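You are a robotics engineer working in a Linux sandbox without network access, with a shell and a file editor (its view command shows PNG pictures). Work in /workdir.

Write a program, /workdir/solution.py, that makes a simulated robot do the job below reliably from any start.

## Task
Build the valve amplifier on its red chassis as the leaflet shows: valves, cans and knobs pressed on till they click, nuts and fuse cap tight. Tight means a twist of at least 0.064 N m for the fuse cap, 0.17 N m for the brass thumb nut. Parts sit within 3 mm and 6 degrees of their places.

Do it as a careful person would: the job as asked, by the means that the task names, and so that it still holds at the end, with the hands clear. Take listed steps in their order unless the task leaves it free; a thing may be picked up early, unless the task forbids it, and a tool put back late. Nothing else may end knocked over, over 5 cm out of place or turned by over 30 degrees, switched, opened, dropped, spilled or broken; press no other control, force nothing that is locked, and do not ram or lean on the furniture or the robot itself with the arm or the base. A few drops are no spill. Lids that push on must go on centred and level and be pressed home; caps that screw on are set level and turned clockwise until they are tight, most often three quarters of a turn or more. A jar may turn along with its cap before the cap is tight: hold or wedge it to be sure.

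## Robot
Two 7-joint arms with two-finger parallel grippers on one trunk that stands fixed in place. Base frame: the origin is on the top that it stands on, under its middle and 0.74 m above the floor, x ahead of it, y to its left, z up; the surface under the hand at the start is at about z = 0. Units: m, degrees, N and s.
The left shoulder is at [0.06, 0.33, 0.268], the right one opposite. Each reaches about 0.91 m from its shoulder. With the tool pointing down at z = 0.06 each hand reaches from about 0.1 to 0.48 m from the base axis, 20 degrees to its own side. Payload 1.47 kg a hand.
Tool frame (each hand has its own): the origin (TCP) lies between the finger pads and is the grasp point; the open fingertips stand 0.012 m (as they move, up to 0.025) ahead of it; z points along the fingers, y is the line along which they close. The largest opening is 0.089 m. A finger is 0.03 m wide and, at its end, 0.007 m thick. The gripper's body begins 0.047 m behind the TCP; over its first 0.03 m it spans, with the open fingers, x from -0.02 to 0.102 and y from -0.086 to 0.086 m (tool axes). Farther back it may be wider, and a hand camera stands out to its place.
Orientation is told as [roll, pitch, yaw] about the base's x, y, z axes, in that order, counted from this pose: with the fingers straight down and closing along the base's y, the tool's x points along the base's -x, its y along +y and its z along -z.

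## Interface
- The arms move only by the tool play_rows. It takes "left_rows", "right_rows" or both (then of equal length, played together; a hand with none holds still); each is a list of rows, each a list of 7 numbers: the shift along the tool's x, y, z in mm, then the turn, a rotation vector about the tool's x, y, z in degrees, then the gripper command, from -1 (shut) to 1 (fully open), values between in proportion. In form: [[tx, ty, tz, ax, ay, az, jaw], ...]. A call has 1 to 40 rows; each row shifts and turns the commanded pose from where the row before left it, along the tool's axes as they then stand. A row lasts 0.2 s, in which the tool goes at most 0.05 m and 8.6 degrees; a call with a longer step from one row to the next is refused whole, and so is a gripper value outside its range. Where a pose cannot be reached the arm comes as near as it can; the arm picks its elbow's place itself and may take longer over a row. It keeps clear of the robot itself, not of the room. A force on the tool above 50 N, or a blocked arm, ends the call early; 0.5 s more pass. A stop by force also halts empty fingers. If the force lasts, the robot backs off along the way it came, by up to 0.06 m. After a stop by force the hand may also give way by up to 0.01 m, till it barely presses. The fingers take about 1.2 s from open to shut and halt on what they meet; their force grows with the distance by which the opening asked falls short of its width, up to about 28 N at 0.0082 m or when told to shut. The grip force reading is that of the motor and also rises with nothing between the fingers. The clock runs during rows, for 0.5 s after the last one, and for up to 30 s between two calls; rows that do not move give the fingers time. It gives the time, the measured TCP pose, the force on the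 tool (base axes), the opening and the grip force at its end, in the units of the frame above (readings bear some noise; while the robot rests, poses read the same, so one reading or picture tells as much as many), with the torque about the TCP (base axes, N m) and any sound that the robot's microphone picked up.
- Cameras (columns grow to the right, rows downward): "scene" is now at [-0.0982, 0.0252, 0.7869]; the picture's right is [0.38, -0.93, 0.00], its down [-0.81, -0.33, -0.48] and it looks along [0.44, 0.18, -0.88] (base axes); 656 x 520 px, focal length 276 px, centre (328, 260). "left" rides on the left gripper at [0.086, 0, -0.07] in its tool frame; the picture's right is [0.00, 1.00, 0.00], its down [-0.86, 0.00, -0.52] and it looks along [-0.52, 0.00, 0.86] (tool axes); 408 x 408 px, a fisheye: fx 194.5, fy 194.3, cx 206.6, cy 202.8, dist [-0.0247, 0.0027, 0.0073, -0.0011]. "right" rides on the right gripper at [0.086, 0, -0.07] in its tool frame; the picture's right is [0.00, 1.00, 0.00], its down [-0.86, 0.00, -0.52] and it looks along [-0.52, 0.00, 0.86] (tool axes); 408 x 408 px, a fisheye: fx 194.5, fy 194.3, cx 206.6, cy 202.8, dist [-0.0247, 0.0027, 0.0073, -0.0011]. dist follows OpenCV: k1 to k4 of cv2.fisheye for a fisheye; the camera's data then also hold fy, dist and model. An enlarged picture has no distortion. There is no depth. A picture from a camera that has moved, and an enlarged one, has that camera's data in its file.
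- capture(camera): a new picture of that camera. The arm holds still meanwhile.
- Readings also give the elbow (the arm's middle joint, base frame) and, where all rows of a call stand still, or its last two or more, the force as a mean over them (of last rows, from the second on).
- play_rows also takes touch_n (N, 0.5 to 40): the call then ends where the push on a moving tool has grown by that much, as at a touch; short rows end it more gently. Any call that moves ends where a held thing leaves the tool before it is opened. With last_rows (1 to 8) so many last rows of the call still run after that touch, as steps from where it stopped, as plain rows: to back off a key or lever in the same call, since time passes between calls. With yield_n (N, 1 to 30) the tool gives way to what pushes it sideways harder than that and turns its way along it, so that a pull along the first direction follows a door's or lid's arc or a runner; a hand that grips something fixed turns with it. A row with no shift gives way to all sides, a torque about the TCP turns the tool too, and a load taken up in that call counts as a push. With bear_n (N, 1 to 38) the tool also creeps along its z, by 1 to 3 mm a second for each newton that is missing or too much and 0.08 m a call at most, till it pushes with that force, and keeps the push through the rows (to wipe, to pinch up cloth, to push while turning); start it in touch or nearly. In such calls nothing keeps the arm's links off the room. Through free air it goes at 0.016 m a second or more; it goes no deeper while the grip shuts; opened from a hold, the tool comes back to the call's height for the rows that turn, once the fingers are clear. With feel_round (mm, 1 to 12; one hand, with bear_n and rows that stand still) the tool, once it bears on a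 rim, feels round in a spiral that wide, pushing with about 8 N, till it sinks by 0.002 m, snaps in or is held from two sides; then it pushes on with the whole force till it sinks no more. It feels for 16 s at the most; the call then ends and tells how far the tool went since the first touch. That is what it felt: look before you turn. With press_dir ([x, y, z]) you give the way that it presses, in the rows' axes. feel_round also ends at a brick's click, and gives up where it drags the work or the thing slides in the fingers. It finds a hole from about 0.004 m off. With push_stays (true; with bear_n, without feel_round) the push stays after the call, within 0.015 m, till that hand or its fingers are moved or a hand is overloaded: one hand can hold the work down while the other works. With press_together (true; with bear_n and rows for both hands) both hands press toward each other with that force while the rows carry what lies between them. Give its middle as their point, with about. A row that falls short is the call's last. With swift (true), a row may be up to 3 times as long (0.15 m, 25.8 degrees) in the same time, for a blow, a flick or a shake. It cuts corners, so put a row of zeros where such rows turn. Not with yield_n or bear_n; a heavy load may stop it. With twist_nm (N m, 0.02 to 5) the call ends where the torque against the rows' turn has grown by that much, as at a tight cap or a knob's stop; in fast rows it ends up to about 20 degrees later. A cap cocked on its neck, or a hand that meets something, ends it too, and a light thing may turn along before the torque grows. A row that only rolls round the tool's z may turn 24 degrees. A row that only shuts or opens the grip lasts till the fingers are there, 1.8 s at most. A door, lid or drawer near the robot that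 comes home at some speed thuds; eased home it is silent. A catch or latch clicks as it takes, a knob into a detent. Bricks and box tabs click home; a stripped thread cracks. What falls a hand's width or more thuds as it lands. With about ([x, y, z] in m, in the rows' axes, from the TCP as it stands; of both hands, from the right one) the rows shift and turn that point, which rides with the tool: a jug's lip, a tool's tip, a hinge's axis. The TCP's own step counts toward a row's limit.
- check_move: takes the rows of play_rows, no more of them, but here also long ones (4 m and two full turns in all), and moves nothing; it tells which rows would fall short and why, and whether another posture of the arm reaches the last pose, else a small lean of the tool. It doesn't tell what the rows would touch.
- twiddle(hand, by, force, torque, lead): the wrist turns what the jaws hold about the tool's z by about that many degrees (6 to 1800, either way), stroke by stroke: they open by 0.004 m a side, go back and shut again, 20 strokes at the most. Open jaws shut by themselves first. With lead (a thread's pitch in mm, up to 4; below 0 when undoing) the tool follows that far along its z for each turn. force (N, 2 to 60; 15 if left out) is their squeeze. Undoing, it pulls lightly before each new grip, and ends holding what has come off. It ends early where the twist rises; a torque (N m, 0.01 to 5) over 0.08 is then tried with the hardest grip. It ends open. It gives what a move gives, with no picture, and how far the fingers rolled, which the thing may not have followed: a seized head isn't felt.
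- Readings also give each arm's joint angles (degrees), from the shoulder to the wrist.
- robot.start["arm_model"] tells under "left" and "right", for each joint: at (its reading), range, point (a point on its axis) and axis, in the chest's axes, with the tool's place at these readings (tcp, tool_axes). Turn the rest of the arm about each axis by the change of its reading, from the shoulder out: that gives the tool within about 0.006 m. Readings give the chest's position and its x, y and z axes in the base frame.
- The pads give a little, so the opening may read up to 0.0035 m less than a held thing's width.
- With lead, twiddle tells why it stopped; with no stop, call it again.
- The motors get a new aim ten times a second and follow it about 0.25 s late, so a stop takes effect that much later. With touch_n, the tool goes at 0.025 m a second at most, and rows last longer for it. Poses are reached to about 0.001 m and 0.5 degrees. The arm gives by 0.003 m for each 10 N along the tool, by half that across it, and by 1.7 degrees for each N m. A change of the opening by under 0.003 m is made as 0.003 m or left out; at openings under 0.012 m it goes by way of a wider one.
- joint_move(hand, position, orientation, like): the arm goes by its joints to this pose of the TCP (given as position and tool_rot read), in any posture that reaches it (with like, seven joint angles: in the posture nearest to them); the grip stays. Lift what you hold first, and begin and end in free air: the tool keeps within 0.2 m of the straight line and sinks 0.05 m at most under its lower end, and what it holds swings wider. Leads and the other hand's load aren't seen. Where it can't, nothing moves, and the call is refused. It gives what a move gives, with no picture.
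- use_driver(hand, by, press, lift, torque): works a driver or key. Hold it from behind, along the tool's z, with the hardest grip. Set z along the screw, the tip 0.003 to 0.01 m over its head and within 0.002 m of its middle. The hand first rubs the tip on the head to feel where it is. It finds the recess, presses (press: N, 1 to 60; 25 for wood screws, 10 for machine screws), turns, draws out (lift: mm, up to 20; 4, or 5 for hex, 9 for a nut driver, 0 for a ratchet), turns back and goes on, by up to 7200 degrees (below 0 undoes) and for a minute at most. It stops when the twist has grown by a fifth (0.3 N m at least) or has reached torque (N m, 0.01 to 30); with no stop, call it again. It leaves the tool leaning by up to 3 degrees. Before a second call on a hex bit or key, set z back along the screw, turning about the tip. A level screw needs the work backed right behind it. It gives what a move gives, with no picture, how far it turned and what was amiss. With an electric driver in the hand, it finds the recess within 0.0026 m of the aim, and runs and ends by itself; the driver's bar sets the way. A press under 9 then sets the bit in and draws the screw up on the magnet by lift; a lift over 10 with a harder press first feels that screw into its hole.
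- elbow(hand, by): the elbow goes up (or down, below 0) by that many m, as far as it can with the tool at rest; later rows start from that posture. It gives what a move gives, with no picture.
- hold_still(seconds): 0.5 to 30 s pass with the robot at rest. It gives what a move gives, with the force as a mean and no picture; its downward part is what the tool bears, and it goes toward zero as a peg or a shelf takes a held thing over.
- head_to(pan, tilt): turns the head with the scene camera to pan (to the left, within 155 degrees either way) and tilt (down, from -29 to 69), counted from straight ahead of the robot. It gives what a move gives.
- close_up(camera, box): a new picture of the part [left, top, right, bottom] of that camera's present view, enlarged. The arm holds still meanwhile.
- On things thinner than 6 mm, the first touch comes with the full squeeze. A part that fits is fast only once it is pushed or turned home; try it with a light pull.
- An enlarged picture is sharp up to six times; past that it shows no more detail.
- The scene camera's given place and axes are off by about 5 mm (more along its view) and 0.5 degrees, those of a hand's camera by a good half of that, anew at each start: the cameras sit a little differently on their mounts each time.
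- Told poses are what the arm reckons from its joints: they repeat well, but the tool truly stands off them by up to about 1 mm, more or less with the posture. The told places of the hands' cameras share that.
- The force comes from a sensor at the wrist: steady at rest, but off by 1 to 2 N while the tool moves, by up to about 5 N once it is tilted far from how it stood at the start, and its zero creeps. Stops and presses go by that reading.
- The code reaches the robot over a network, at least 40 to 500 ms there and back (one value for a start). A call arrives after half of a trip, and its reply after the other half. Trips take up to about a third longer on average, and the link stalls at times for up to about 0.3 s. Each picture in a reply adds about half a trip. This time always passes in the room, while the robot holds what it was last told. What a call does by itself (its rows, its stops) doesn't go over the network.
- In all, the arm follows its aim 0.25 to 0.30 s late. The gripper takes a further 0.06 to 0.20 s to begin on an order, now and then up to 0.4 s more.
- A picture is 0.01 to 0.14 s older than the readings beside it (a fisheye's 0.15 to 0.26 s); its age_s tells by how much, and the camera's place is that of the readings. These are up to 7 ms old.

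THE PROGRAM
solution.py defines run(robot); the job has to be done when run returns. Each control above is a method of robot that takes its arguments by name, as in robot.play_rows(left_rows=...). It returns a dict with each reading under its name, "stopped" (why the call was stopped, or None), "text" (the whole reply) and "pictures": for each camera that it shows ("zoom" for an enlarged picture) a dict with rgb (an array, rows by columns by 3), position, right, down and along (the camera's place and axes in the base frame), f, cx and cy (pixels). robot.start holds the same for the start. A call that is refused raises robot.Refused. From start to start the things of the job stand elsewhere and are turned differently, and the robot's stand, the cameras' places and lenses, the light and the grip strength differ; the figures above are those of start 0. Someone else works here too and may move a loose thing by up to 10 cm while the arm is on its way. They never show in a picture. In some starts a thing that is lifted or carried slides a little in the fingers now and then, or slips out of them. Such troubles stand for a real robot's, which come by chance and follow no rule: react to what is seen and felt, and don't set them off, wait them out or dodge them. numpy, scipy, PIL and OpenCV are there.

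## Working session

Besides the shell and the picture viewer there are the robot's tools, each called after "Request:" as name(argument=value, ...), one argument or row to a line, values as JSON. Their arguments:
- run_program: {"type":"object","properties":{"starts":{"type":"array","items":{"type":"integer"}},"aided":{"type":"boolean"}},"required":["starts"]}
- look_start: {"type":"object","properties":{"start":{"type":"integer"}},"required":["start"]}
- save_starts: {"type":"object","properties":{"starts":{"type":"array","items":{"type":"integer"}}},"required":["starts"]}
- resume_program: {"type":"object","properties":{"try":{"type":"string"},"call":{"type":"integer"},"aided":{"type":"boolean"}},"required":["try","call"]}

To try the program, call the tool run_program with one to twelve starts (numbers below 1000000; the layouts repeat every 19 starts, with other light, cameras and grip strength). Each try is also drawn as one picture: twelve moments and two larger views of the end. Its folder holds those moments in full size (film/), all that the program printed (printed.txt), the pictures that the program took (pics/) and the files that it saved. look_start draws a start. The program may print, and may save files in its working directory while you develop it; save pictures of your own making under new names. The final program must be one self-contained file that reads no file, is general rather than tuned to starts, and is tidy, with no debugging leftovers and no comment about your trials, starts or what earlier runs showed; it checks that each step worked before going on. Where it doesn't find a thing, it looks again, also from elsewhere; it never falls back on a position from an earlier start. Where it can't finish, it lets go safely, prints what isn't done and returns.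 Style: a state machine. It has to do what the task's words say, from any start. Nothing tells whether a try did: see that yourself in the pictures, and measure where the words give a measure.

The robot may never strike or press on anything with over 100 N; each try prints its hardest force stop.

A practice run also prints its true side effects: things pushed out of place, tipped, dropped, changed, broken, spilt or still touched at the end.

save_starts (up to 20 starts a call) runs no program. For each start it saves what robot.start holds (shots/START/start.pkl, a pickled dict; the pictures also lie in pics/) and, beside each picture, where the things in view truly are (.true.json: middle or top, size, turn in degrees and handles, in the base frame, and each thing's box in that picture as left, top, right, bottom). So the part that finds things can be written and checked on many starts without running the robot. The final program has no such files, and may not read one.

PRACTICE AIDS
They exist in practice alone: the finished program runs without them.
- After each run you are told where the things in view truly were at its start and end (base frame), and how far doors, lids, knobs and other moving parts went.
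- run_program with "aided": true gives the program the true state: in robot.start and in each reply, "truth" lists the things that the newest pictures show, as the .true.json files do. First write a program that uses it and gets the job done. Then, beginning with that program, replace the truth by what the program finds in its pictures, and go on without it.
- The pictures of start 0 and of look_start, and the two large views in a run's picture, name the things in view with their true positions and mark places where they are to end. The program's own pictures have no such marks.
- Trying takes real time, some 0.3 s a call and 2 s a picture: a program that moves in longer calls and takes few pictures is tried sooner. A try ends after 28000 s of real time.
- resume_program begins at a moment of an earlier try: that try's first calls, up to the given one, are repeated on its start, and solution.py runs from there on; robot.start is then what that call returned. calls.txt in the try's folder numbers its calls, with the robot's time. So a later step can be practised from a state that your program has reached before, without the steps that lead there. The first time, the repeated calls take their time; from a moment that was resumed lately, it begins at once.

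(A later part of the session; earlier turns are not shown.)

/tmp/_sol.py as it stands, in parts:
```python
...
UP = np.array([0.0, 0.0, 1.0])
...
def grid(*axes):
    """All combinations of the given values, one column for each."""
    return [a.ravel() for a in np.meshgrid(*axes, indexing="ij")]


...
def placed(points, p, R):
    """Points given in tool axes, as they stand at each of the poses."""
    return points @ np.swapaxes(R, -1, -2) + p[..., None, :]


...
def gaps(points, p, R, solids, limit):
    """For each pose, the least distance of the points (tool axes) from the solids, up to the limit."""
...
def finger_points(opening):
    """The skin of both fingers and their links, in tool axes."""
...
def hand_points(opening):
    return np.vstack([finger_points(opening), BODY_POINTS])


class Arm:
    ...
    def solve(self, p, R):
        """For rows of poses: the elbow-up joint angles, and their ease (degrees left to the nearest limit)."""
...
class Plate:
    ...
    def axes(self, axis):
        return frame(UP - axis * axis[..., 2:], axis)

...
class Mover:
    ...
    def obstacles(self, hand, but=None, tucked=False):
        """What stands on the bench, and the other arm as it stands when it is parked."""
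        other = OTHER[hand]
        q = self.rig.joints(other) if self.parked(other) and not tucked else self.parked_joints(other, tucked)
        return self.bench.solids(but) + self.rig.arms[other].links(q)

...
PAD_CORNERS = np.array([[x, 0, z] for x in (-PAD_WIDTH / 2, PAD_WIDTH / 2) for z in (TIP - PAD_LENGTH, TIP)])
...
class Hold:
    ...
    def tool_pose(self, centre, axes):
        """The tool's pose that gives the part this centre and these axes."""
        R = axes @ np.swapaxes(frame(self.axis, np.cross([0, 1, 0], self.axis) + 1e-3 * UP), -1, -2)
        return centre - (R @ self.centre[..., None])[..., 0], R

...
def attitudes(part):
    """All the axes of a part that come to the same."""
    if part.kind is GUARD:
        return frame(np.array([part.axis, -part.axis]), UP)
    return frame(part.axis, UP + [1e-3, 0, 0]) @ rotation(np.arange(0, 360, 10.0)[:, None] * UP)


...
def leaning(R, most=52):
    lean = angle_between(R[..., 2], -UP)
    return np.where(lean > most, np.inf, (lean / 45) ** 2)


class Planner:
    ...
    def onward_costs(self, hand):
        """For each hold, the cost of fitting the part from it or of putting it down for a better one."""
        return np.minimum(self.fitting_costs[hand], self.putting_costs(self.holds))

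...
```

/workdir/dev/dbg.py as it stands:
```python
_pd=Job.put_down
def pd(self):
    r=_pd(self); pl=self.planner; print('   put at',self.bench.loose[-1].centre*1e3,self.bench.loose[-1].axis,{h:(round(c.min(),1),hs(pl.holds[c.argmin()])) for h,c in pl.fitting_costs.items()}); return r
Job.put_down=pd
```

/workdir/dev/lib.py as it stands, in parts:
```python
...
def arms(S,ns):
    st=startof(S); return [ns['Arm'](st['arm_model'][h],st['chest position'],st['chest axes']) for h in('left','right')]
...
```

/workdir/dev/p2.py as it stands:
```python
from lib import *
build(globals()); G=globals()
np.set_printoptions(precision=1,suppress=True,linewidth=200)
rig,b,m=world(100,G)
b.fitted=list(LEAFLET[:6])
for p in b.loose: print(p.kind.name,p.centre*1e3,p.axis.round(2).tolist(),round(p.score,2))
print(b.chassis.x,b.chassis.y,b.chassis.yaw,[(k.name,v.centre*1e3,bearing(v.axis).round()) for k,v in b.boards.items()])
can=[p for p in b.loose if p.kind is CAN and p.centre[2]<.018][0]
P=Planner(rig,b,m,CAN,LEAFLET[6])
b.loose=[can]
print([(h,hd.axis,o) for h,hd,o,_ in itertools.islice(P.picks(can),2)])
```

```bash
cd /workdir/dev; cat lib.py | head -60; cat sim.py | head -120; python p2.py 2>&1 | tail -20
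```

```text
import glob,pickle,json,sys,os,time
import numpy as np
def build(ns):
    src=''.join(open(f).read() for f in sorted(glob.glob('/workdir/dev/src/*.py')))
    open('/tmp/_sol.py','w').write(src)
    exec(compile(src,'/tmp/_sol.py','exec'),ns)
def logpath(S):
    return sorted(glob.glob(f'/workdir/runs/01[567]_start{S}/log.pkl'))[-1]
def loadlog(S): return pickle.load(open(logpath(S),'rb'))
def truth(S):
    th={}
    for f in glob.glob(f'/workdir/shots/{S%19}/pics/*.true.json'):
        for t in json.load(open(f))['things']: th[(t['name'],tuple(t['centre']))]=t
    return list(th.values())
REG={'right':(0.25,-0.12),'left':(0.29,0.50)}
def survey_views(S,h,ns,step=0.0007):
    cal=pickle.load(open('/workdir/dev/cal.pkl','rb')); log=loadlog(S)
    return [ns['View']([l[2] for l in log if l[0]==f'sur{k}' and l[1]==h],cam(cal[S][1][h]),np.r_[REG[h],0],0.22,step) for k in(0,1)]
def kind_of(name,ns):
    for k,v in {'rectifier':'RECTIFIER','power':'POWER_VALVE','small valve':'SMALL_VALVE','screening':'CAN','cap':'CAP','knob':'KNOB','nut':'NUT','guard':'GUARD','fuse':'FUSE'}.items():
        if k in name and 'board' not in name: return ns[v]
def draw(view,part,ns,px=180,half=None,gain=1,text=''):
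    import cv2
    k=part.kind; half=half or (k.length/2+0.012)
    c=view.pixels(part.centre); s=half/view.step*1.08; M=np.array([[0,-1,0],[-1,0,0]],float)*0
    sc=px/(2*s); M=np.array([[-sc,0,px/2+c[0]*sc],[0,-sc,px/2+c[1]*sc]])
    im=cv2.warpAffine(np.clip(view.colours*gain,0,255).astype(np.uint8),M,(px,px),flags=cv2.INTER_CUBIC)
    tw=ns['unit'](view.eye-part.centre); F,a=k.showing(part.axis[None],tw[None]); F=F[0]; a=[c[0] for c in a] if hasattr(k,'profile') else a
    for p,o in zip(view.pixels(a[0]@F.T+part.centre),a[2]):
        q=M@np.r_[p,1]; cv2.circle(im,(int(round(q[0]*16)),int(round(q[1]*16))),12,(255,0,0) if o else (0,255,0),-1,cv2.LINE_AA,4)
    cv2.putText(im,text,(1,10),0,0.36,(255,0,255),1,cv2.LINE_AA)
    return im
def sheet(ims,name='m',width=1800):
    from PIL import Image
    n=width//ims[0].shape[1]//2*2; ims=list(ims)
    while len(ims)%n: ims.append(ims[0]*0)
    Image.fromarray(np.vstack([np.hstack(ims[i:i+n]) for i in range(0,len(ims),n)])).save(f'/workdir/pics/{name}.png')

def cam(e,wood=(5.05,.43,0)):
    import types
    return types.SimpleNamespace(error=e,wood=np.array(wood))

def startof(S): return pickle.load(open(f'/workdir/shots/{S%19}/start.pkl','rb'))
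def arms(S,ns):
    st=startof(S); return [ns['Arm'](st['arm_model'][h],st['chest position'],st['chest axes']) for h in('left','right')]
class FakeRobot:
    class Refused(Exception): pass
    def __init__(s,S): s.start=startof(S)
def world(S,ns):
    rig=ns['Rig'](FakeRobot(S)); b=ns['Bench'](rig.arms.values()); d=pickle.load(open(f'/workdir/dev/bench{S}.pkl','rb'))
    K={k.name:k for k in ns.values() if isinstance(k,(ns['Round'],ns['Plate']))}; P=ns['Part']
    b.chassis=ns['Chassis'](*d['chassis']); b.lost=False; b.leaflet=ns['Solid'](**d['leaflet']); b.cloth=d['cloth'] and ns['Solid'](**d['cloth'])
    b.boards={K[n]:P(K[n],c,a) for n,c,a in d['boards']}; b.loose=[P(K[n],c,a,s) for n,c,a,s in d['loose']]+b.in_stands(ns['FUSE'])
    return rig,b,ns['Mover'](rig,b)
from lib import *
import re
build(globals()); G=globals()
cv2.setNumThreads(1)
np.set_printoptions(precision=1,suppress=True,linewidth=200)
V=os.environ.get('V')
def hs(h): return 'end' if abs(h.axis[1])>.5 else f'phi{np.degrees(np.arctan2(h.axis[0],-h.axis[2])):.0f}[{h.pad_span()[0]*1e3:.0f},{h.pad_span()[1]*1e3:.0f}]'
class Kin(FakeRobot):
    def __init__(s,S):
        s.start=startof(S); s.r={k:v for k,v in s.start.items() if k not in('pictures','arm_model')}; s.t=0; s.n=0; s.turned=0; s.bad=[]
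    def run(s,kw):
        out={}
        for h in OTHER:
            if h+'_rows' in kw:
                p,R=s.job.rig.pose(h); P=[]
                for r in kw[h+'_rows']:
                    p=p+R@np.array(r[:3])*MM; R=R@rotation(r[3:6]); P.append((p,R))
                out[h]=P,s.job.rig.arms[h].solve(*stacked(P))
        return out
    def check_move(s,**kw):
        s.t+=.3; return {'text':'fall short' if any(v[1][1].min()<-25 for v in s.run(kw).values()) else 'ok'}
    def elbow(s,**kw): return s.r
    def joint_move(s,hand,like,**kw):
        r=s.r=dict(s.r); r[hand+'_joint angles']=np.array(like); s.t+=2; return r
    def play_rows(s,**kw):
        r=s.r=dict(s.r); r['text']=''; r['stopped']=None; j=s.job; s.n+=1
        for h,(P,(q,e)) in s.run(kw).items():
            rows=np.array(kw[h+'_rows']); k=3 if kw.get('swift') else 1
            assert len(rows)<=40 and np.linalg.norm(rows[:,:3],axis=1).max()<=50*k+1e-6, rows
            roll=np.abs(rows[:,:5]).max(1)==0
            assert (np.linalg.norm(rows[:,3:6],axis=1)<=np.where(roll,max(24,8.6*k),8.6*k)).all(), rows
            p,R=P[-1]; dt=.2*len(rows)
            if 'touch_n' in kw and sys._getframe(6).f_code.co_name=='put_down' or 'touch_n' in kw and sys._getframe(7).f_code.co_name=='put_down': p=p+.008*UP
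            if 'touch_n' in kw: dt=max(dt,np.linalg.norm(rows[:,:3],axis=1).sum()/25)
            if 'feel_round' in kw or kw.get('bear_n')==3: p=p-j.above_seat()*UP; r['text']='heard: snap'; dt=6; s.turned=0
            if 'twist_nm' in kw:
                a=np.linalg.norm(rows[:,3:6],axis=1).sum(); s.angle=a if not s.turned else s.angle; s.turned+=a
                if s.turned>(1800 if j.planner.step.kind is NUT else 1050): r['stopped']='torque'
            r[h+'_position']=p; r[h+'_tool_rot']=Rotation.from_matrix(R*[-1,1,-1]).as_euler('xyz',degrees=True); r[h+'_joint angles']=q[-1]
            w=(rows[-1,6]+1)/2*FULL_OPENING
            if w==0:
                f=sys._getframe()
                while f.f_code.co_name not in('pick','pass_over','tighten') and f.f_back: f=f.f_back
                w=r[h+'_grip_width'] if r[h+'_grip_force']>5 else f.f_locals['hold'].width
                r[h+'_grip_force']=28
            else: r[h+'_grip_force']=0
            r[h+'_grip_width']=w
        s.t+=dt+.8; return r
def view(self,hand,middle,half,on_deck=False): return None
Eyes.view=view
def inspect(self,part):
    half=part.kind.length/2+.025
    across_arm = bearing(part.centre - self.rig.arms[nearer_hand(part.centre)].foot) + 90
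    azimuth = bearing(part.axis) if abs(part.axis[2]) < 0.8 and part.kind is not GUARD else across_arm
    self.views(part.centre, min(half, 0.15), azimuth, 28, max(0.22, 2 * half))
    if abs(part.axis[2])>.975: part.axis=UP*np.sign(part.axis[2])
    return part
Eyes.inspect=inspect
Eyes.check_chassis=lambda self,hand: self.face_dials(hand,self.bench.chassis)
Eyes.check_hold=lambda self,hand,hold: hold
Job.sits=lambda self,h,z: True
Job.winds_up=lambda self,*a: True
for name in [s.name.lower() for s in State][:-1]:
    def w(self,f=getattr(Job,name),name=name):
        t=time.time(); n=len(self.to_do); nxt=f(self); o=''
        if name=='pick' and self.hold: o=f' {self.hand[0].upper()} {hs(self.hold)} lean{angle_between(self.rig.pose(self.hand)[1][:,2],-UP):.0f}'
        if name=='pass_over': o=f' {hs(self.hold)}'
        if name=='tighten': o=f' {self.hand[0].upper()} {self.rig.robot.angle:.0f} lean{angle_between(self.rig.pose(self.hand)[1][:,2],-UP):.0f}'
        if name=='fit': o=f' lean{angle_between(self.rig.pose(self.hand)[1][:,2],-UP):.0f}'
        if name in('pick','pass_over','fit','put_down','clear_way','tighten','recover','search'): self.line+=f' {name}{o} |'
        if len(self.to_do)<n:
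            if V or any(x in self.line for x in('put_down','clear','recover')) or re.search('(fit|tighten . .{2,3}) lean[1-9]',self.line): print(S,LEAFLET[15-n].name,self.line,f't={self.rig.robot.t:.0f} cpu={time.time()-self.t0:.0f}',flush=True)
            self.line=''
        return nxt
    setattr(Job,name,w)
_route=Mover.route
def route(self,hand,goal,beside=()):
    r=_route(self,hand,goal,beside)
    if r is None and os.environ.get('D'):
        start=self.rig.pose(hand); points=self.skin(hand); solids=[*self.bench.solids(),*beside]
        def who(P):
            g=np.array([gaps(points,*stacked(P),[s],.02) for s in solids]); k,i=np.unravel_index(g.argmin(),g.shape); return f'{g.min()*1e3:.0f}@{P[i][0]*1e3} by {solids[k].centre*1e3}'
        print('  ROUTE',hand,start[0]*1e3,f'{bearing(start[1][:,0]):.0f}','->',goal[0]*1e3,f'{bearing(goal[1][:,0]):.0f}','other',self.rig.pose(OTHER[hand])[0]*1e3)
        for height in (.175,.29):
            a,b=self.raised(hand,start,points,height),self.raised(hand,goal,points,height); ac=self.sweep(hand,a,b)
            print('    ',height,self.rig.arms[hand].solve(*stacked([a,b]))[1],ac and who([q for a_,b_ in itertools.pairwise([a,*ac]) for q in line(a_,b_,.02,7)]),'| up',who(line(start,a,.015,8)),'| down',who(line(b,goal,.015,8)))
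    return r
Mover.route=route
if os.environ.get('X'): exec(open('dbg.py').read())
for S in map(int,sys.argv[1:]):
    rb=Kin(S); job=rb.job=Job(rb); b=world(S,G)[1]; job.bench.__dict__.update(b.__dict__); job.line=''; job.t0=time.time()
    job.survey=lambda: State.CHOOSE; job.surveyed=True; job.search=lambda: State.DONE
    K=int(os.environ.get('K',0)); job.to_do=job.to_do[K:]; job.bench.fitted=list(LEAFLET[:K])
    for st in LEAFLET[:K]: job.bench.loose.remove(max((p for p in job.bench.loose if p.kind is st.kind),key=lambda p:p.score))
    job.run(); print(S,f't={rb.t:.0f} calls={rb.n} cpu={time.time()-job.t0:.0f}',job.line,flush=True)
valve guard [374.9 -72.   18.9] [0.0, 1.0, 0.0] 2.32
thumb nut [  78.2 -127.5    7.1] [0.1, 0.05, 0.99] 2.04
thumb nut [ 254.1 -201.3   16.1] [-0.02, 0.18, 0.98] 2.03
fuse cap [252.9 -74.2  20.1] [0.26, 0.97, 0.03] 1.79
knob [221.  502.4  20. ] [0.02, -0.01, 1.0] 1.87
knob [233.1 395.2  19.1] [0.02, 0.02, 1.0] 1.76
rectifier [ 292.1 -123.6   22.8] [0.94, 0.35, -0.01] 1.27
power valve [305.3   8.7  52.1] [0.01, -0.0, 1.0] 1.24
screening can [323.2 579.5  22.9] [0.92, -0.39, 0.0] 1.59
screening can [283.2 379.5  14.5] [-1.0, 0.08, -0.02] 1.56
knob [178.8 599.5  14.2] [-0.49, 0.1, 0.87] 1.58
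small valve [317.4 460.   20.2] [-0.16, 0.99, -0.01] 1.25
small valve [398.  407.6  19.9] [0.23, -0.97, -0.07] 1.24
power valve [304.9 -70.9  52.8] [-0.01, -0.01, 1.0] 1.07
fuse [230.1   8.6  25. ] [0.0, 0.0, 1.0] 0.8
0.27436018360493775 0.22404006857700398 269.6800733383667 [('valve board', array([299.6, -71.8,   4.5]), np.float64(-0.0)), ('can board', array([299.5, 493.9,   4.5]), np.float64(-0.0)), ('lead board', array([538.7, 557.3,   4.5]), np.float64(-90.0))]
[]
```

```bash
cd /workdir/dev; cat src/00_head.py src/30_parts.py
```

```text
"""Builds the valve amplifier in the order of its leaflet.

The hand cameras find the chassis and the loose parts. Each part is picked up, passed to the other
hand if it does not stand upright, felt into its place and pressed or screwed home.
Lengths are in metres, except in the tables marked mm; angles are in degrees.
"""
import itertools
from dataclasses import dataclass, replace
from enum import Enum, auto
from functools import cache, cached_property, partial, reduce

import cv2
import numpy as np
from scipy.optimize import least_squares
from scipy.spatial import cKDTree
from scipy.spatial.transform import Rotation

MM = 1e-3
UP = np.array([0.0, 0.0, 1.0])
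OTHER = {"left": "right", "right": "left"}


class Setback(Exception):
    """A step did not work out, and the state machine has to recover."""


# ---------------------------------------------------------------------------------------------- geometry

def unit(v):
    v = np.asarray(v, float)
    return v / np.maximum(np.linalg.norm(v, axis=-1, keepdims=True), 1e-12)


def rotation(vector):
    return Rotation.from_rotvec(vector, degrees=True).as_matrix()


def rotation_vector(R):
    return Rotation.from_matrix(R).as_rotvec(degrees=True)


def heading(angle):
    angle = np.radians(angle)
    return np.stack([np.cos(angle), np.sin(angle), np.zeros_like(angle)], -1)


def bearing(v):
    return np.degrees(np.arctan2(v[..., 1], v[..., 0]))


def wrap(angle):
    return (angle + 180) % 360 - 180


def angle_between(a, b):
    return np.degrees(np.arccos(np.clip(np.sum(a * b, -1), -1, 1)))


def frame(z, x=None):
    """Axes with the given z, and with x as near as can be to the given one (by default a level one)."""
    z = unit(z)
    x = np.cross(UP, z) + [1e-6, 0, 0] if x is None else np.asarray(x, float)
    x = unit(x - np.sum(x * z, -1, keepdims=True) * z)
    return np.stack(np.broadcast_arrays(x, np.cross(z, x), z), -1)


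def grid(*axes):
    """All combinations of the given values, one column for each."""
    return [a.ravel() for a in np.meshgrid(*axes, indexing="ij")]


@dataclass
class Solid:
    """A box, or a cylinder along its own z."""
    centre: np.ndarray
    axes: np.ndarray
    half: np.ndarray
    round: bool = False

    def distance(self, points):
        x, y, z = np.abs(np.tensordot(self.axes, points - self.centre, (0, -1)))
        x, y = (-1.0, np.sqrt(x * x + y * y)) if self.round else (x, y)
        over = [x - self.half[0], y - self.half[1], z - self.half[2]]
        return np.sqrt(sum(np.maximum(each, 0) ** 2 for each in over)) + np.minimum(reduce(np.maximum, over), 0)

    def surface(self, step):
        """Points on its skin, about a step apart."""
        x, y, z = (np.linspace(-h, h, int(2 * h / step) + 2) for h in self.half)
        if self.round:
            angle, z = grid(np.linspace(0, 360, max(8, int(6.3 * self.half[0] / step)), endpoint=False), z)
            local = self.half[0] * heading(angle) + z[:, None] * UP
        else:
            local = np.stack(grid(x, y, z), 1)
            local = local[np.isclose(np.abs(local), self.half).any(1)]
        return local @ self.axes.T + self.centre


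def box(centre, size, yaw=0.0):
    return Solid(np.array(centre, float), rotation(yaw * UP), np.array(size) / 2)


def rod(start, end, radius):
    start, end = np.array(start, float), np.array(end, float)
    half = np.array([radius, radius, np.linalg.norm(end - start) / 2])
    return Solid((start + end) / 2, frame(end - start), half, True)


def placed(points, p, R):
    """Points given in tool axes, as they stand at each of the poses."""
    return points @ np.swapaxes(R, -1, -2) + p[..., None, :]


def clearance(points, solids):
    return np.min([solid.distance(points) for solid in solids], 0)


def bunched(points):
    """The points in equal bunches of near neighbours."""
    bunches = np.resize(points, (1, 1 << len(points).bit_length(), 3))
    while bunches.shape[1] > 64:
        widest = np.ptp(bunches, axis=1).argmax(1)[:, None, None]
        order = np.argsort(np.take_along_axis(bunches, widest, 2), 1)
        bunches = np.take_along_axis(bunches, order, 1).reshape(2 * len(bunches), -1, 3)
    return bunches


def gaps(points, p, R, solids, limit):
    """For each pose, the least distance of the points (tool axes) from the solids, up to the limit."""
    bunches = bunched(points)
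    middles = bunches.mean(1)
    radii = np.linalg.norm(bunches - middles[:, None], axis=2).max(1)
    middles, least = placed(middles, p, R), np.full(len(p), limit)
    low, high = middles.min(0, initial=9), middles.max(0, initial=-9)
    for solid in solids:
        reach = np.abs(solid.axes) @ solid.half + limit + radii[:, None]
        some = np.flatnonzero(((low < solid.centre + reach) & (high > solid.centre - reach)).all(1))
        pose, k = np.nonzero((solid.distance(middles[:, some]) - radii[some] < least[:, None]) & (least[:, None] > -0.005))
        np.minimum.at(least, pose, solid.distance(placed(bunches[some[k]], p[pose], R[pose])).min(1))
    return least


# ---------------------------------------------------------------------------------------------- the parts

# ranges of lightness, yellowness and redness (see tones and likeness), counted from those of the wooden bench top
COLOURS = {"wood": ((-1.0, 9), (-0.15, 0.17), (-0.16, 0.09)), "mat": ((-2.6, -0.5), (-9, -0.46), (-0.3, 0.03)),
           "green": ((-9, 9), (-9, 0.0), (-9, -0.33)), "dark": ((-9, -1.05), (-0.54, 0.7), (-0.3, 0.14)),
           "steel": ((-1.1, 9), (-0.47, -0.15), (-0.1, 0.1)), "cream": ((-0.7, 9), (-0.38, -0.1), (-0.12, 0.04)),
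           "brown": ((-1.3, 9), (-0.3, 9), (0.1, 0.33)), "brass": ((-9, 9), (0.14, 9), (-9, -0.07)),
           "red": ((-9, 9), (-9, 9), (0.25, 9))}
COLOUR_RANGES = np.array(list(COLOURS.values()), np.float32)
BOARD = 0.009   # the height of the boards that the parts are laid out on


def spread_over(weights, count):
    """Indices of that many samples, spread evenly by weight."""
    sums = np.cumsum(weights, dtype=float)
    return np.searchsorted(sums, (np.arange(count) + 0.5) / count * sums[-1])


@dataclass(frozen=True, eq=False)
class Round:
    """A kind of round part. Its profile runs from the middle of its foot to the middle of its top, each corner as
    (radius in mm, height in mm, colour of the face that ends there, whether the corner shows as a line)."""
    name: str
    colour: str
    profile: tuple
    rests: tuple   # the tilts at which it may come to rest
    sure: float    # the agreement with the pictures from which it counts as found
    doubt: float = 0.0   # how much more it takes if it seems to stand on end, as then it looks like many a thing

    @cached_property
    def corners(self):
        corners = np.array([(0, 0)] + [corner[:2] for corner in self.profile]) * MM
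        return corners - [0, corners[:, 1].max() / 2]

    @cached_property
    def radius(self):
        return self.corners[:, 0].max()

    @cached_property
    def length(self):
        return 2 * self.corners[:, 1].max()

    def radius_at(self, z):
        return np.interp(z, self.corners[:, 1] + 1e-7 * np.arange(len(self.corners)), self.corners[:, 0], -1, -1)

    def underside(self, axes):
        """For each axis, the lowest points of the profile's corners and the two flanks, counted from the centre."""
        down = unit(axes * axes[:, 2:] - UP)[:, None]
        flank = self.radius * np.cross(down, axes[:, None])
        return np.hstack([self.corners[:, :1] * down + self.corners[:, 1:] * axes[:, None], flank, -flank])

    def solids(self, centre, axis):
        return [rod(centre + low * axis, centre + high * axis, max(a, b))
                for (a, low), (b, high) in itertools.pairwise(self.corners) if high - low > MM]

    def struck(self, points, direction):
        """Whether rays from the points pass through it."""
        path = points[:, None] + np.arange(0.5 * MM, self.length + self.radius, 0.7 * MM)[:, None] * direction
        return (np.hypot(path[..., 0], path[..., 1]) < self.radius_at(path[..., 2]) - 0.25 * MM).any(1)

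    def aspect(self, slant):
        """Even samples of the lines and faces that show to an eye in the x-z plane, at the slant from the axis:
        points on the lines, the ways across them, which of them are outline, points on faces, their colours."""
        eye = rotation([0, slant, 0]) @ UP
        ring = heading(np.arange(1.0, 360, 2))
        steps = np.diff(self.corners, axis=0)
        normals = [n * ring - m * UP for m, n in unit(steps)]
        lines, faces = [], []
        for k, (_, _, colour, sharp) in enumerate(self.profile):
            radius, z = np.linspace(*self.corners[k:k + 2], 2 * int(np.linalg.norm(steps[k]) / MM) + 3)[1::2].T
            length = np.linalg.norm(steps[k]) / len(z)
            points = radius[:, None, None] * ring + z[:, None, None] * UP
            facing = normals[k] @ eye
            if colour:
                area = radius[:, None] * length * np.maximum(facing, 0)
                faces.append(np.c_[area.ravel(), points.reshape(-1, 3), np.full(area.size, list(COLOURS).index(colour))])
            for j in np.flatnonzero((facing * np.roll(facing, 1) < 0)):
                tangent = unit(steps[k, 0] * ring[j] + steps[k, 1] * UP) * length
                lines.append(np.c_[points[:, j], np.tile([*tangent, *normals[k][j]], (len(z), 1))])
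            if k + 1 < len(steps):
                beyond, (radius, z) = normals[k + 1] @ eye, self.corners[k + 1]
                shows = (facing * beyond < 0) | (bool(sharp) & (np.maximum(facing, beyond) > 0))
                lines.append(np.c_[radius * ring + z * UP, np.cross(UP, ring) * radius * np.radians(2),
                                   normals[k] + normals[k + 1]][shows])
        points, tangents, outward = np.split(np.vstack(lines), 3, 1)
        across = np.cross(tangents, eye)
        chosen = spread_over(np.linalg.norm(across, axis=1) * ~self.struck(points, eye), 72)
        points, across = points[chosen], unit(across[chosen] * np.sum(across * outward, 1)[chosen, None])
        outline = ~self.struck(points + MM * across - self.radius * eye, eye) & ~self.struck(points + MM * across, -eye)
        faces = np.vstack(faces)
        faces = faces[spread_over(faces[:, 0], 401)]
        faces = faces[spread_over(~self.struck(faces[:, 1:4], eye), 48)]
        return np.float32(points), np.float32(across), outline, np.float32(faces[:, 1:4]), faces[:, 4].astype(int)

    @cached_property
    def aspects(self):
        return [np.array(column) for column in zip(*(self.aspect(slant) for slant in np.arange(2, 181, 4)))]

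    def showing(self, axes, toward):
        """For each pose, its own axes and its aspect to an eye in the given direction."""
        slant = (angle_between(axes, toward) / 4.001).astype(int)
        return frame(axes, toward + 1e-6), [column[slant] for column in self.aspects]


@dataclass(frozen=True, eq=False)
class Plate:
    """A kind of flat thing, with its axis along its x. All in mm, and counted from its centre."""
    name: str
    colour: str
    size: tuple
    rim: float           # the width of its wooden rim
    holes: tuple = ()    # x, y, radius
    stands: tuple = ()   # x, y, radius, top
    blocks: tuple = ()   # x, y, length, width, top
    sure: float = 1.3
    rests = (90,)
    doubt = 0.0

    @property
    def length(self):
        return self.size[0] * MM

    @property
    def radius(self):
        return self.size[1] * MM / 2

    def underside(self, axes):
        return np.linspace(-0.4, 0.4, 5)[:, None] * self.length * axes[:, None] - self.size[2] * MM / 2 * UP

    def axes(self, axis):
        return frame(UP - axis * axis[..., 2:], axis)

    def solids(self, centre, axis):
        axes = self.axes(axis)
        return ([Solid(centre, axes, np.array(self.size) * MM / 2)]
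                + [rod(centre + axes @ [x, y, 0] * MM, centre + axes @ [x, y, top] * MM, radius * MM)
                   for x, y, radius, top in self.stands]
                + [Solid(centre + axes @ [x, y, top / 2] * MM, axes, np.array([*size, top]) * MM / 2)
                   for x, y, *size, top in self.blocks])

    @cached_property
    def aspect(self):
        half = np.array(self.size) / 2 - [self.rim, self.rim, 0]
        sides, ring = heading(np.arange(4) * 90.0), heading(np.arange(0, 360, 30.0))
        lines = [[*((side + along * np.cross(UP, side) + UP) * half), *side, 1] for side in sides
                 for along in np.linspace(-0.9, 0.9, int(np.abs(np.cross(UP, side)) @ half / 5) + 4)]
        lines += [[*(radius * way + [x, y, top]), *way, 0] for way in ring
                  for x, y, radius, top in self.stands + tuple((*hole, half[2]) for hole in self.holes)]
        faces = [[x * half[0], y * half[1], half[2], list(COLOURS).index(self.colour)]
                 for x in np.linspace(-0.95, 0.95, 12) for y in (-0.8, -0.6, 0.6, 0.8)]
        faces += [[*(0.8 * radius * way + [x, y, top]), list(COLOURS).index("wood")]
                  for x, y, radius, top in self.stands for way in ring]
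        lines, faces = np.float32(lines), np.float32(faces)
        return lines[:, :3] * MM, lines[:, 3:6], lines[:, 6] > 0, faces[:, :3] * MM, faces[:, 3].astype(int)

    def showing(self, axes, toward):
        return self.axes(axes), self.aspect


def valve(name, base, radius, length):
    """A valve with a base that is 1.2 mm wider all round than its glass."""
    pins = (9.5, 0, "steel", 0), (9.5, 11.5, "steel", 0)
    foot = (radius, 11.5, base, 1), (radius, 28.5, base, 1), (radius - 1.2, 28.5, base, 0)
    glass = (radius - 1.2, length - 13.5, "dark", 0), (radius - 4, length - 6.5, "dark", 0), (0, length, "dark", 0)
    return Round(name, "dark", pins + foot + glass, (90, 0), 0.78, 0.15)


RECTIFIER = valve("rectifier", "brown", 14.7, 71)
POWER_VALVE = valve("power valve", "dark", 15.6, 83)
SMALL_VALVE = Round("small valve", "dark", ((6, 0, "steel", 0), (6, 7, "steel", 0), (10.3, 7, "dark", 1), (10.3, 44, "dark", 0),
                                            (7.5, 50, "dark", 0), (0, 56, "dark", 0)), (90, 0), 0.88, 0.5)
CAN = Round("screening can", "steel", ((12.5, 0, None, 1), (14.2, 0, None, 1), (14.2, 63, "steel", 1), (5.5, 63, None, 1),
                                       (0, 63, None, 0)), (90, 0, 180), 1.15, 0.15)
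CAP = Round("fuse cap", "dark", ((7, 0, "dark", 1), (11, 0, None, 1), (11, 12, "dark", 0), (11.5, 12.5, "dark", 0),
                                 (11.5, 31, "dark", 0), (10.5, 32, "dark", 1), (0, 32, None, 0)), (90, 0, 180), 1.15)
KNOB = Round("knob", "cream", ((3.3, 0, "dark", 1), (11.5, 0, "cream", 1), (11.5, 12, "cream", 0), (10.3, 19, "cream", 1),
                               (8.3, 19, "cream", 1), (0, 19, "steel", 0)), (0, 30, 90, 180), 1.2)
NUT = Round("thumb nut", "brass", ((3, 0, "dark", 1), (6, 0, "brass", 1), (6, 4, "brass", 0), (12, 4, "brass", 1),
                                   (12, 14, "brass", 1), (3, 14, "brass", 1), (0, 14, "dark", 0)), (0, 25, 50, 90, 180), 1.2)
FUSE = Round("fuse", "steel", ((3.1, 0, "steel", 1), (3.1, 6, "steel", 1), (3.1, 26, None, 1), (3.1, 32, "steel", 1),
                               (0, 32, "steel", 0)), (90, 0), 0.8)
GUARD = Plate("valve guard", "steel", (260, 38, 6), 0,
              holes=(*((27 * k, 0, 7.9) for k in range(-3, 4)), (-118, 0, 3.5), (118, 0, 3.5)))
VALVE_BOARD = Plate("valve board", "mat", (219, 263, 9), 6.5, blocks=((75, -84, 50, 8, 12.5), (75, 84, 50, 8, 12.5)),
                    stands=((-70, 80, 11, 17.5), (5, 80, 17.3, 17.5), (5, 0, 17.3, 17.5), (5, -80, 17.3, 17.5)))
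CAN_BOARD = Plate("can board", "mat", (219, 209, 9), 6.5, stands=((0, 0, 13.7, 16.5), (0, -75, 13.7, 16.5)))
LEAD_BOARD = Plate("lead board", "steel", (251, 251, 9), 6.5, blocks=((0, 0, 200, 200, 12),), sure=1.0)
BOARDS = (VALVE_BOARD, CAN_BOARD, LEAD_BOARD)


@dataclass(eq=False)
class Part:
    kind: Round | Plate
    centre: np.ndarray
    axis: np.ndarray   # from its foot to its top
    score: float = 0.0

    def solids(self):
        return self.kind.solids(self.centre, self.axis)

    def skin(self, step=0.005):
        return np.vstack([solid.surface(step) for solid in self.solids()])

    def distance(self, points):
        return clearance(points, self.solids())
```

```bash
cd /workdir/dev; sed -n 1,125p src/10_robot.py
```

```text
# ---------------------------------------------------------------------------------------------- the robot

FULL_OPENING = 0.0887
PAD_WIDTH, PAD_LENGTH = 0.030, 0.037
MAST = rod([0, 0, 0], [-0.03, 0, 0.7], 0.055)
PARK = {"left": (45, 0.45, 0.28), "right": (-20, 0.36, 0.28)}   # bearing and distance from the shoulder, height


def tip_depth(opening):
    """How far the fingertips stand ahead of the TCP; the fingers swing on 55 mm links."""
    return np.sqrt(0.055 ** 2 - (opening / 2 - 0.009) ** 2) - 0.0299


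def pointing_down(camera_bearing):
    return frame(-UP, heading(camera_bearing))


def finger_points(opening):
    """The skin of both fingers and their links, in tool axes."""
    inner, tip = opening / 2 / MM, tip_depth(opening) / MM
    pieces = [box([0, inner + 3.5, tip - 18.5], [30, 7, 37]).surface(5),
              box([0, inner + 10, tip - 25], [15, 6, 32]).surface(7),
              box([0, inner + 11, tip - 52], [30, 14, 30]).surface(10)]
    elbow = min(inner + 52, 86)
    for a, b in (((inner + 15, tip - 40), (elbow, tip - 66)), ((elbow, tip - 68), (50, tip - 92))):
        pieces += [np.linspace([x, *a], [x, *b], 10) for x in (-8, 0, 8)]
    finger = np.vstack(pieces) * MM
    return np.vstack([finger, finger * [1, -1, 1]])


def body_points():
    """The skin of the gripper's body, its camera and the wrist, in tool axes."""
    pieces = []
    for z in np.arange(-46, -151, -8):
        share = (-46 - z) / 104
        ring = heading(np.arange(0, 360, 10.0))
        ring = np.sign(ring) * np.abs(ring) ** (0.6 + 0.3 * share)
        pieces.append(ring * [26 + 11 * share, 51 - 7 * share ** 3, 0] + z * UP)
    pieces += [pieces[0] * [scale, scale, 1] for scale in (0.35, 0.7)]
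    pieces += [rod([0, 0, -160], [0, 0, -285], 40).surface(16),
               box([-45, 0, -101], [26, 36, 38]).surface(9),
               Solid(np.array([89.0, 0, -82]), rotation([0, -31, 0]), np.array([14.0, 14, 12])).surface(8),
               rod([33, 0, -120], [80, 0, -90], 6).surface(9)]
    return np.vstack(pieces) * MM


BODY_POINTS = body_points()


@cache
def hand_points(opening):
    return np.vstack([finger_points(opening), BODY_POINTS])


class Arm:
    """Kinematics of one arm, from the robot's own description of it."""

    def __init__(self, model, chest, chest_axes):
        chest_axes = np.array(chest_axes)
        self.at = np.array(model["at"])
        self.low, self.high = np.array(model["range"]).T
        self.points = np.array(model["point"]) @ chest_axes + chest
        self.axes = unit(np.array(model["axis"]) @ chest_axes)
        self.tcp = np.array(model["tcp"]) @ chest_axes + chest
        tool = np.array(model["tool_axes"]) @ chest_axes
        self.tool = frame(tool[2], tool[0])
        self.shoulder = self.points[1]
        self.foot = self.shoulder * [1, 1, 0]

    def forward(self, q):
        """For rows of joint angles: the tool's position and axes, and each joint's point and axis."""
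        turn, shift = np.tile(np.eye(3), (len(q), 1, 1)), np.zeros((len(q), 3))
        points, axes = [], []
        for j in range(7):
            points.append(turn @ self.points[j] + shift)
            axes.append(turn @ self.axes[j])
            turn = turn @ rotation(self.axes[j] * (q[:, j, None] - self.at[j]))
            shift = points[-1] - turn @ self.points[j]
        return turn @ self.tcp + shift, turn @ self.tool, np.stack(points, 1), np.stack(axes, 1)

    def solve(self, p, R):
        """For rows of poses: the elbow-up joint angles, and their ease (degrees left to the nearest limit)."""
        wrist = p - 0.27 * R[:, :, 2] - self.shoulder
        span = np.linalg.norm(wrist, axis=1)
        q = np.zeros((len(p), 7))
        q[:, 0] = np.sign(self.axes[0, 2]) * bearing(wrist)
        q[:, 1] = np.interp(span, [0.2, 0.45, 0.68], [-45, 0, 50])
        q[:, 3] = np.interp(span, [0.2, 0.45, 0.68], [160, 110, 35])
        q[:, 5] = 180 - q[:, 3] - q[:, 1]
        roll = np.einsum("ni,nij->nj", R[:, :, 0], self.forward(q)[1])
        q[:, 6] = bearing(roll) * np.sign(self.axes[6] @ self.tool[:, 2])
        free = [0, 1, 3, 4, 5, 6]
        for _ in range(16):
            at, turn, points, axes = self.forward(q)
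            miss = np.c_[p - at, 0.2 * np.radians(rotation_vector(R @ np.swapaxes(turn, 1, 2)))]
            J = np.concatenate([np.cross(axes, at[:, None] - points), 0.2 * axes], 2)[:, free]
            step = np.degrees(np.linalg.solve(J @ np.swapaxes(J, 1, 2) + 1e-4 * np.eye(6), J @ miss[..., None]))
            q[:, free] += step[..., 0] / np.maximum(1, np.abs(step).max(1) / 25)
        q[:, 6] = wrap(q[:, 6])
        low = np.maximum(self.low, [-110, -100, -90, 30, -140, 5, -160])
        high = np.minimum(self.high, [110, 100, 90, 180, 140, 170, 160])
        past_mast = MAST.distance(np.linspace(points[:, 3], points[:, 6], 6)).min(0) - 0.05
        ease = np.minimum(np.minimum(q - low, high - q).min(1), 500 * past_mast)
        return q, np.where(np.linalg.norm(miss, axis=1) < 0.0005, ease, -180)

    def column(self):
        return rod(self.foot, self.shoulder + 0.06 * UP, 0.072)

    def links(self, q):
        """The moving links at these joint angles, with the berth that the controller gives them."""
        tcp, _, points, axes = (a[0] for a in self.forward(np.array([q])))
        housing = rod(self.shoulder, self.shoulder + 0.135 * np.sign(self.axes[0, 2]) * axes[1], 0.066)
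        return [housing] + [rod(a, b, 0.07) for a, b in itertools.pairwise([*points[[1, 3, 4, 6]], tcp])]


class Rig:
    """The robot's controls, told in poses of the base frame. All moves start from the measured pose."""

    def __init__(self, robot):
        self.robot = robot
        self.reading = start = robot.start
        self.arms = {hand: Arm(start["arm_model"][hand], start["chest position"], start["chest axes"])
                     for hand in OTHER}
        self.jaws = {hand: self.opening(hand) for hand in OTHER}
        self.cameras = {hand: Camera(start["pictures"][hand], *self.pose(hand)) for hand in OTHER}
```

```bash
cd /workdir/dev; cat >> p2.py <<'E'
holds=P.holds; axes=attitudes(can)
idx=np.flatnonzero(np.abs(holds.axis[:,1])>.5)
index,way=grid(idx,np.arange(len(axes)))
p,R=holds[index].tool_pose(can.centre,axes[way])
rows=np.isfinite(leaning(R))&(placed(PAD_CORNERS,p,R)[...,2].min(1)>-0.01)
index,p,R=index[rows],p[rows],R[rows]
solids=m.obstacles('left',can)
pts=np.vstack([hand_points(0.071),finger_points(0.061)])
g=np.array([np.min([gaps(pts,p+l*UP,R,[s],.02) for l in (0,.015,.035,.06)],0) for s in solids])
ease=rig.arms['left'].solve(p,R)[1]
o=np.argsort(-g.min(0))[:25]
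for i in o: print(holds.centre[index[i]]*1e3,R[i][:,2].round(2).tolist(),R[i][:,0].round(2).tolist(),round(g[:,i].min()*1e3,1),solids[g[:,i].argmin()].centre*1e3,round(ease[i]),P.onward_costs('left')[index[i]].round(1))
E
python p2.py 2>&1 | tail -26
```

```text
[]
[-9.  -0.  19.3] [-0.05, -0.76, -0.64] [-0.07, -0.64, 0.77] 1.2 [274.4 224.   22.5] -7 12.0
[ 3.   0.  19.3] [0.01, -0.18, -0.98] [-0.09, -0.98, 0.17] 0.0 [299.5 493.9   4.5] 6 11.7
[-6.  -0.  19.3] [-0.05, -0.76, -0.64] [-0.07, -0.64, 0.77] -0.3 [299.5 493.9   4.5] -8 11.9
[-3.  -0.  19.3] [0.01, -0.18, -0.98] [-0.09, -0.98, 0.17] -0.6 [270.  342.1 144. ] 5 11.7
[-6.  -0.  19.3] [-0.03, -0.64, -0.77] [-0.08, -0.76, 0.64] -0.6 [299.5 493.9   4.5] -3 11.9
[-6.  -0.  16.3] [-0.05, -0.76, -0.64] [-0.07, -0.64, 0.77] -0.8 [299.5 493.9   4.5] -8 11.4
[-9.  -0.  16.3] [-0.05, -0.76, -0.64] [-0.07, -0.64, 0.77] -1.1 [274.4 224.   22.5] -8 11.6
[-6.  -0.  16.3] [-0.03, -0.64, -0.77] [-0.08, -0.76, 0.64] -1.2 [274.4 224.   22.5] -3 11.4
[ 9.   0.  19.3] [0.01, -0.18, -0.98] [-0.09, -0.98, 0.17] -1.4 [270.  342.1  90. ] 6 12.0
[-6.  -0.  13.3] [-0.05, -0.76, -0.64] [-0.07, -0.64, 0.77] -1.5 [274.4 224.   22.5] -8 11.2
[-9.  -0.  19.3] [-0.03, -0.64, -0.77] [-0.08, -0.76, 0.64] -1.6 [274.4 224.   22.5] -3 12.0
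[ 6.   0.  19.3] [0.01, -0.18, -0.98] [-0.09, -0.98, 0.17] -1.8 [270.  342.1 144. ] 6 11.9
[-3.  -0.  16.3] [0.01, -0.18, -0.98] [-0.09, -0.98, 0.17] -1.9 [299.5 493.9   4.5] 5 11.3
[ 0.   0.  19.3] [0.01, -0.18, -0.98] [-0.09, -0.98, 0.17] -1.9 [270.  342.1 144. ] 6 11.6
[-3.  -0.  13.3] [-0.05, -0.76, -0.64] [-0.07, -0.64, 0.77] -2.0 [299.5 493.9   4.5] -8 11.1
[-3.  -0.  16.3] [-0.03, -0.64, -0.77] [-0.08, -0.76, 0.64] -2.2 [299.5 493.9   4.5] -4 11.3
[-3.  -0.  13.3] [-0.03, -0.64, -0.77] [-0.08, -0.76, 0.64] -2.2 [299.5 493.9   4.5] -4 11.1
[-6.  -0.  19.3] [-0.02, -0.5, -0.87] [-0.08, -0.86, 0.5] -2.4 [270.  342.1 144. ] 4 11.9
[ 0.   0.  16.3] [0.01, -0.18, -0.98] [-0.09, -0.98, 0.17] -2.4 [299.5 493.9   4.5] 6 11.1
[-3.  -0.  19.3] [-0.02, -0.5, -0.87] [-0.08, -0.86, 0.5] -2.5 [299.5 493.9   4.5] 3 11.7
[-3.  -0.  19.3] [-0.03, -0.64, -0.77] [-0.08, -0.76, 0.64] -2.5 [299.5 493.9   4.5] -3 11.7
[-3.  -0.  19.3] [-0.05, -0.76, -0.64] [-0.07, -0.64, 0.77] -2.6 [299.5 493.9   4.5] -8 11.7
[-3.  -0.  16.3] [-0.02, -0.5, -0.87] [-0.08, -0.86, 0.5] -2.6 [299.5 493.9   4.5] 3 11.3
[-6.  -0.  16.3] [-0.02, -0.5, -0.87] [-0.08, -0.86, 0.5] -2.7 [274.4 224.   22.5] 4 11.4
[-6.  -0.  19.3] [-0.01, -0.34, -0.94] [-0.09, -0.94, 0.34] -2.8 [270.  342.1 144. ] 11 11.9
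```

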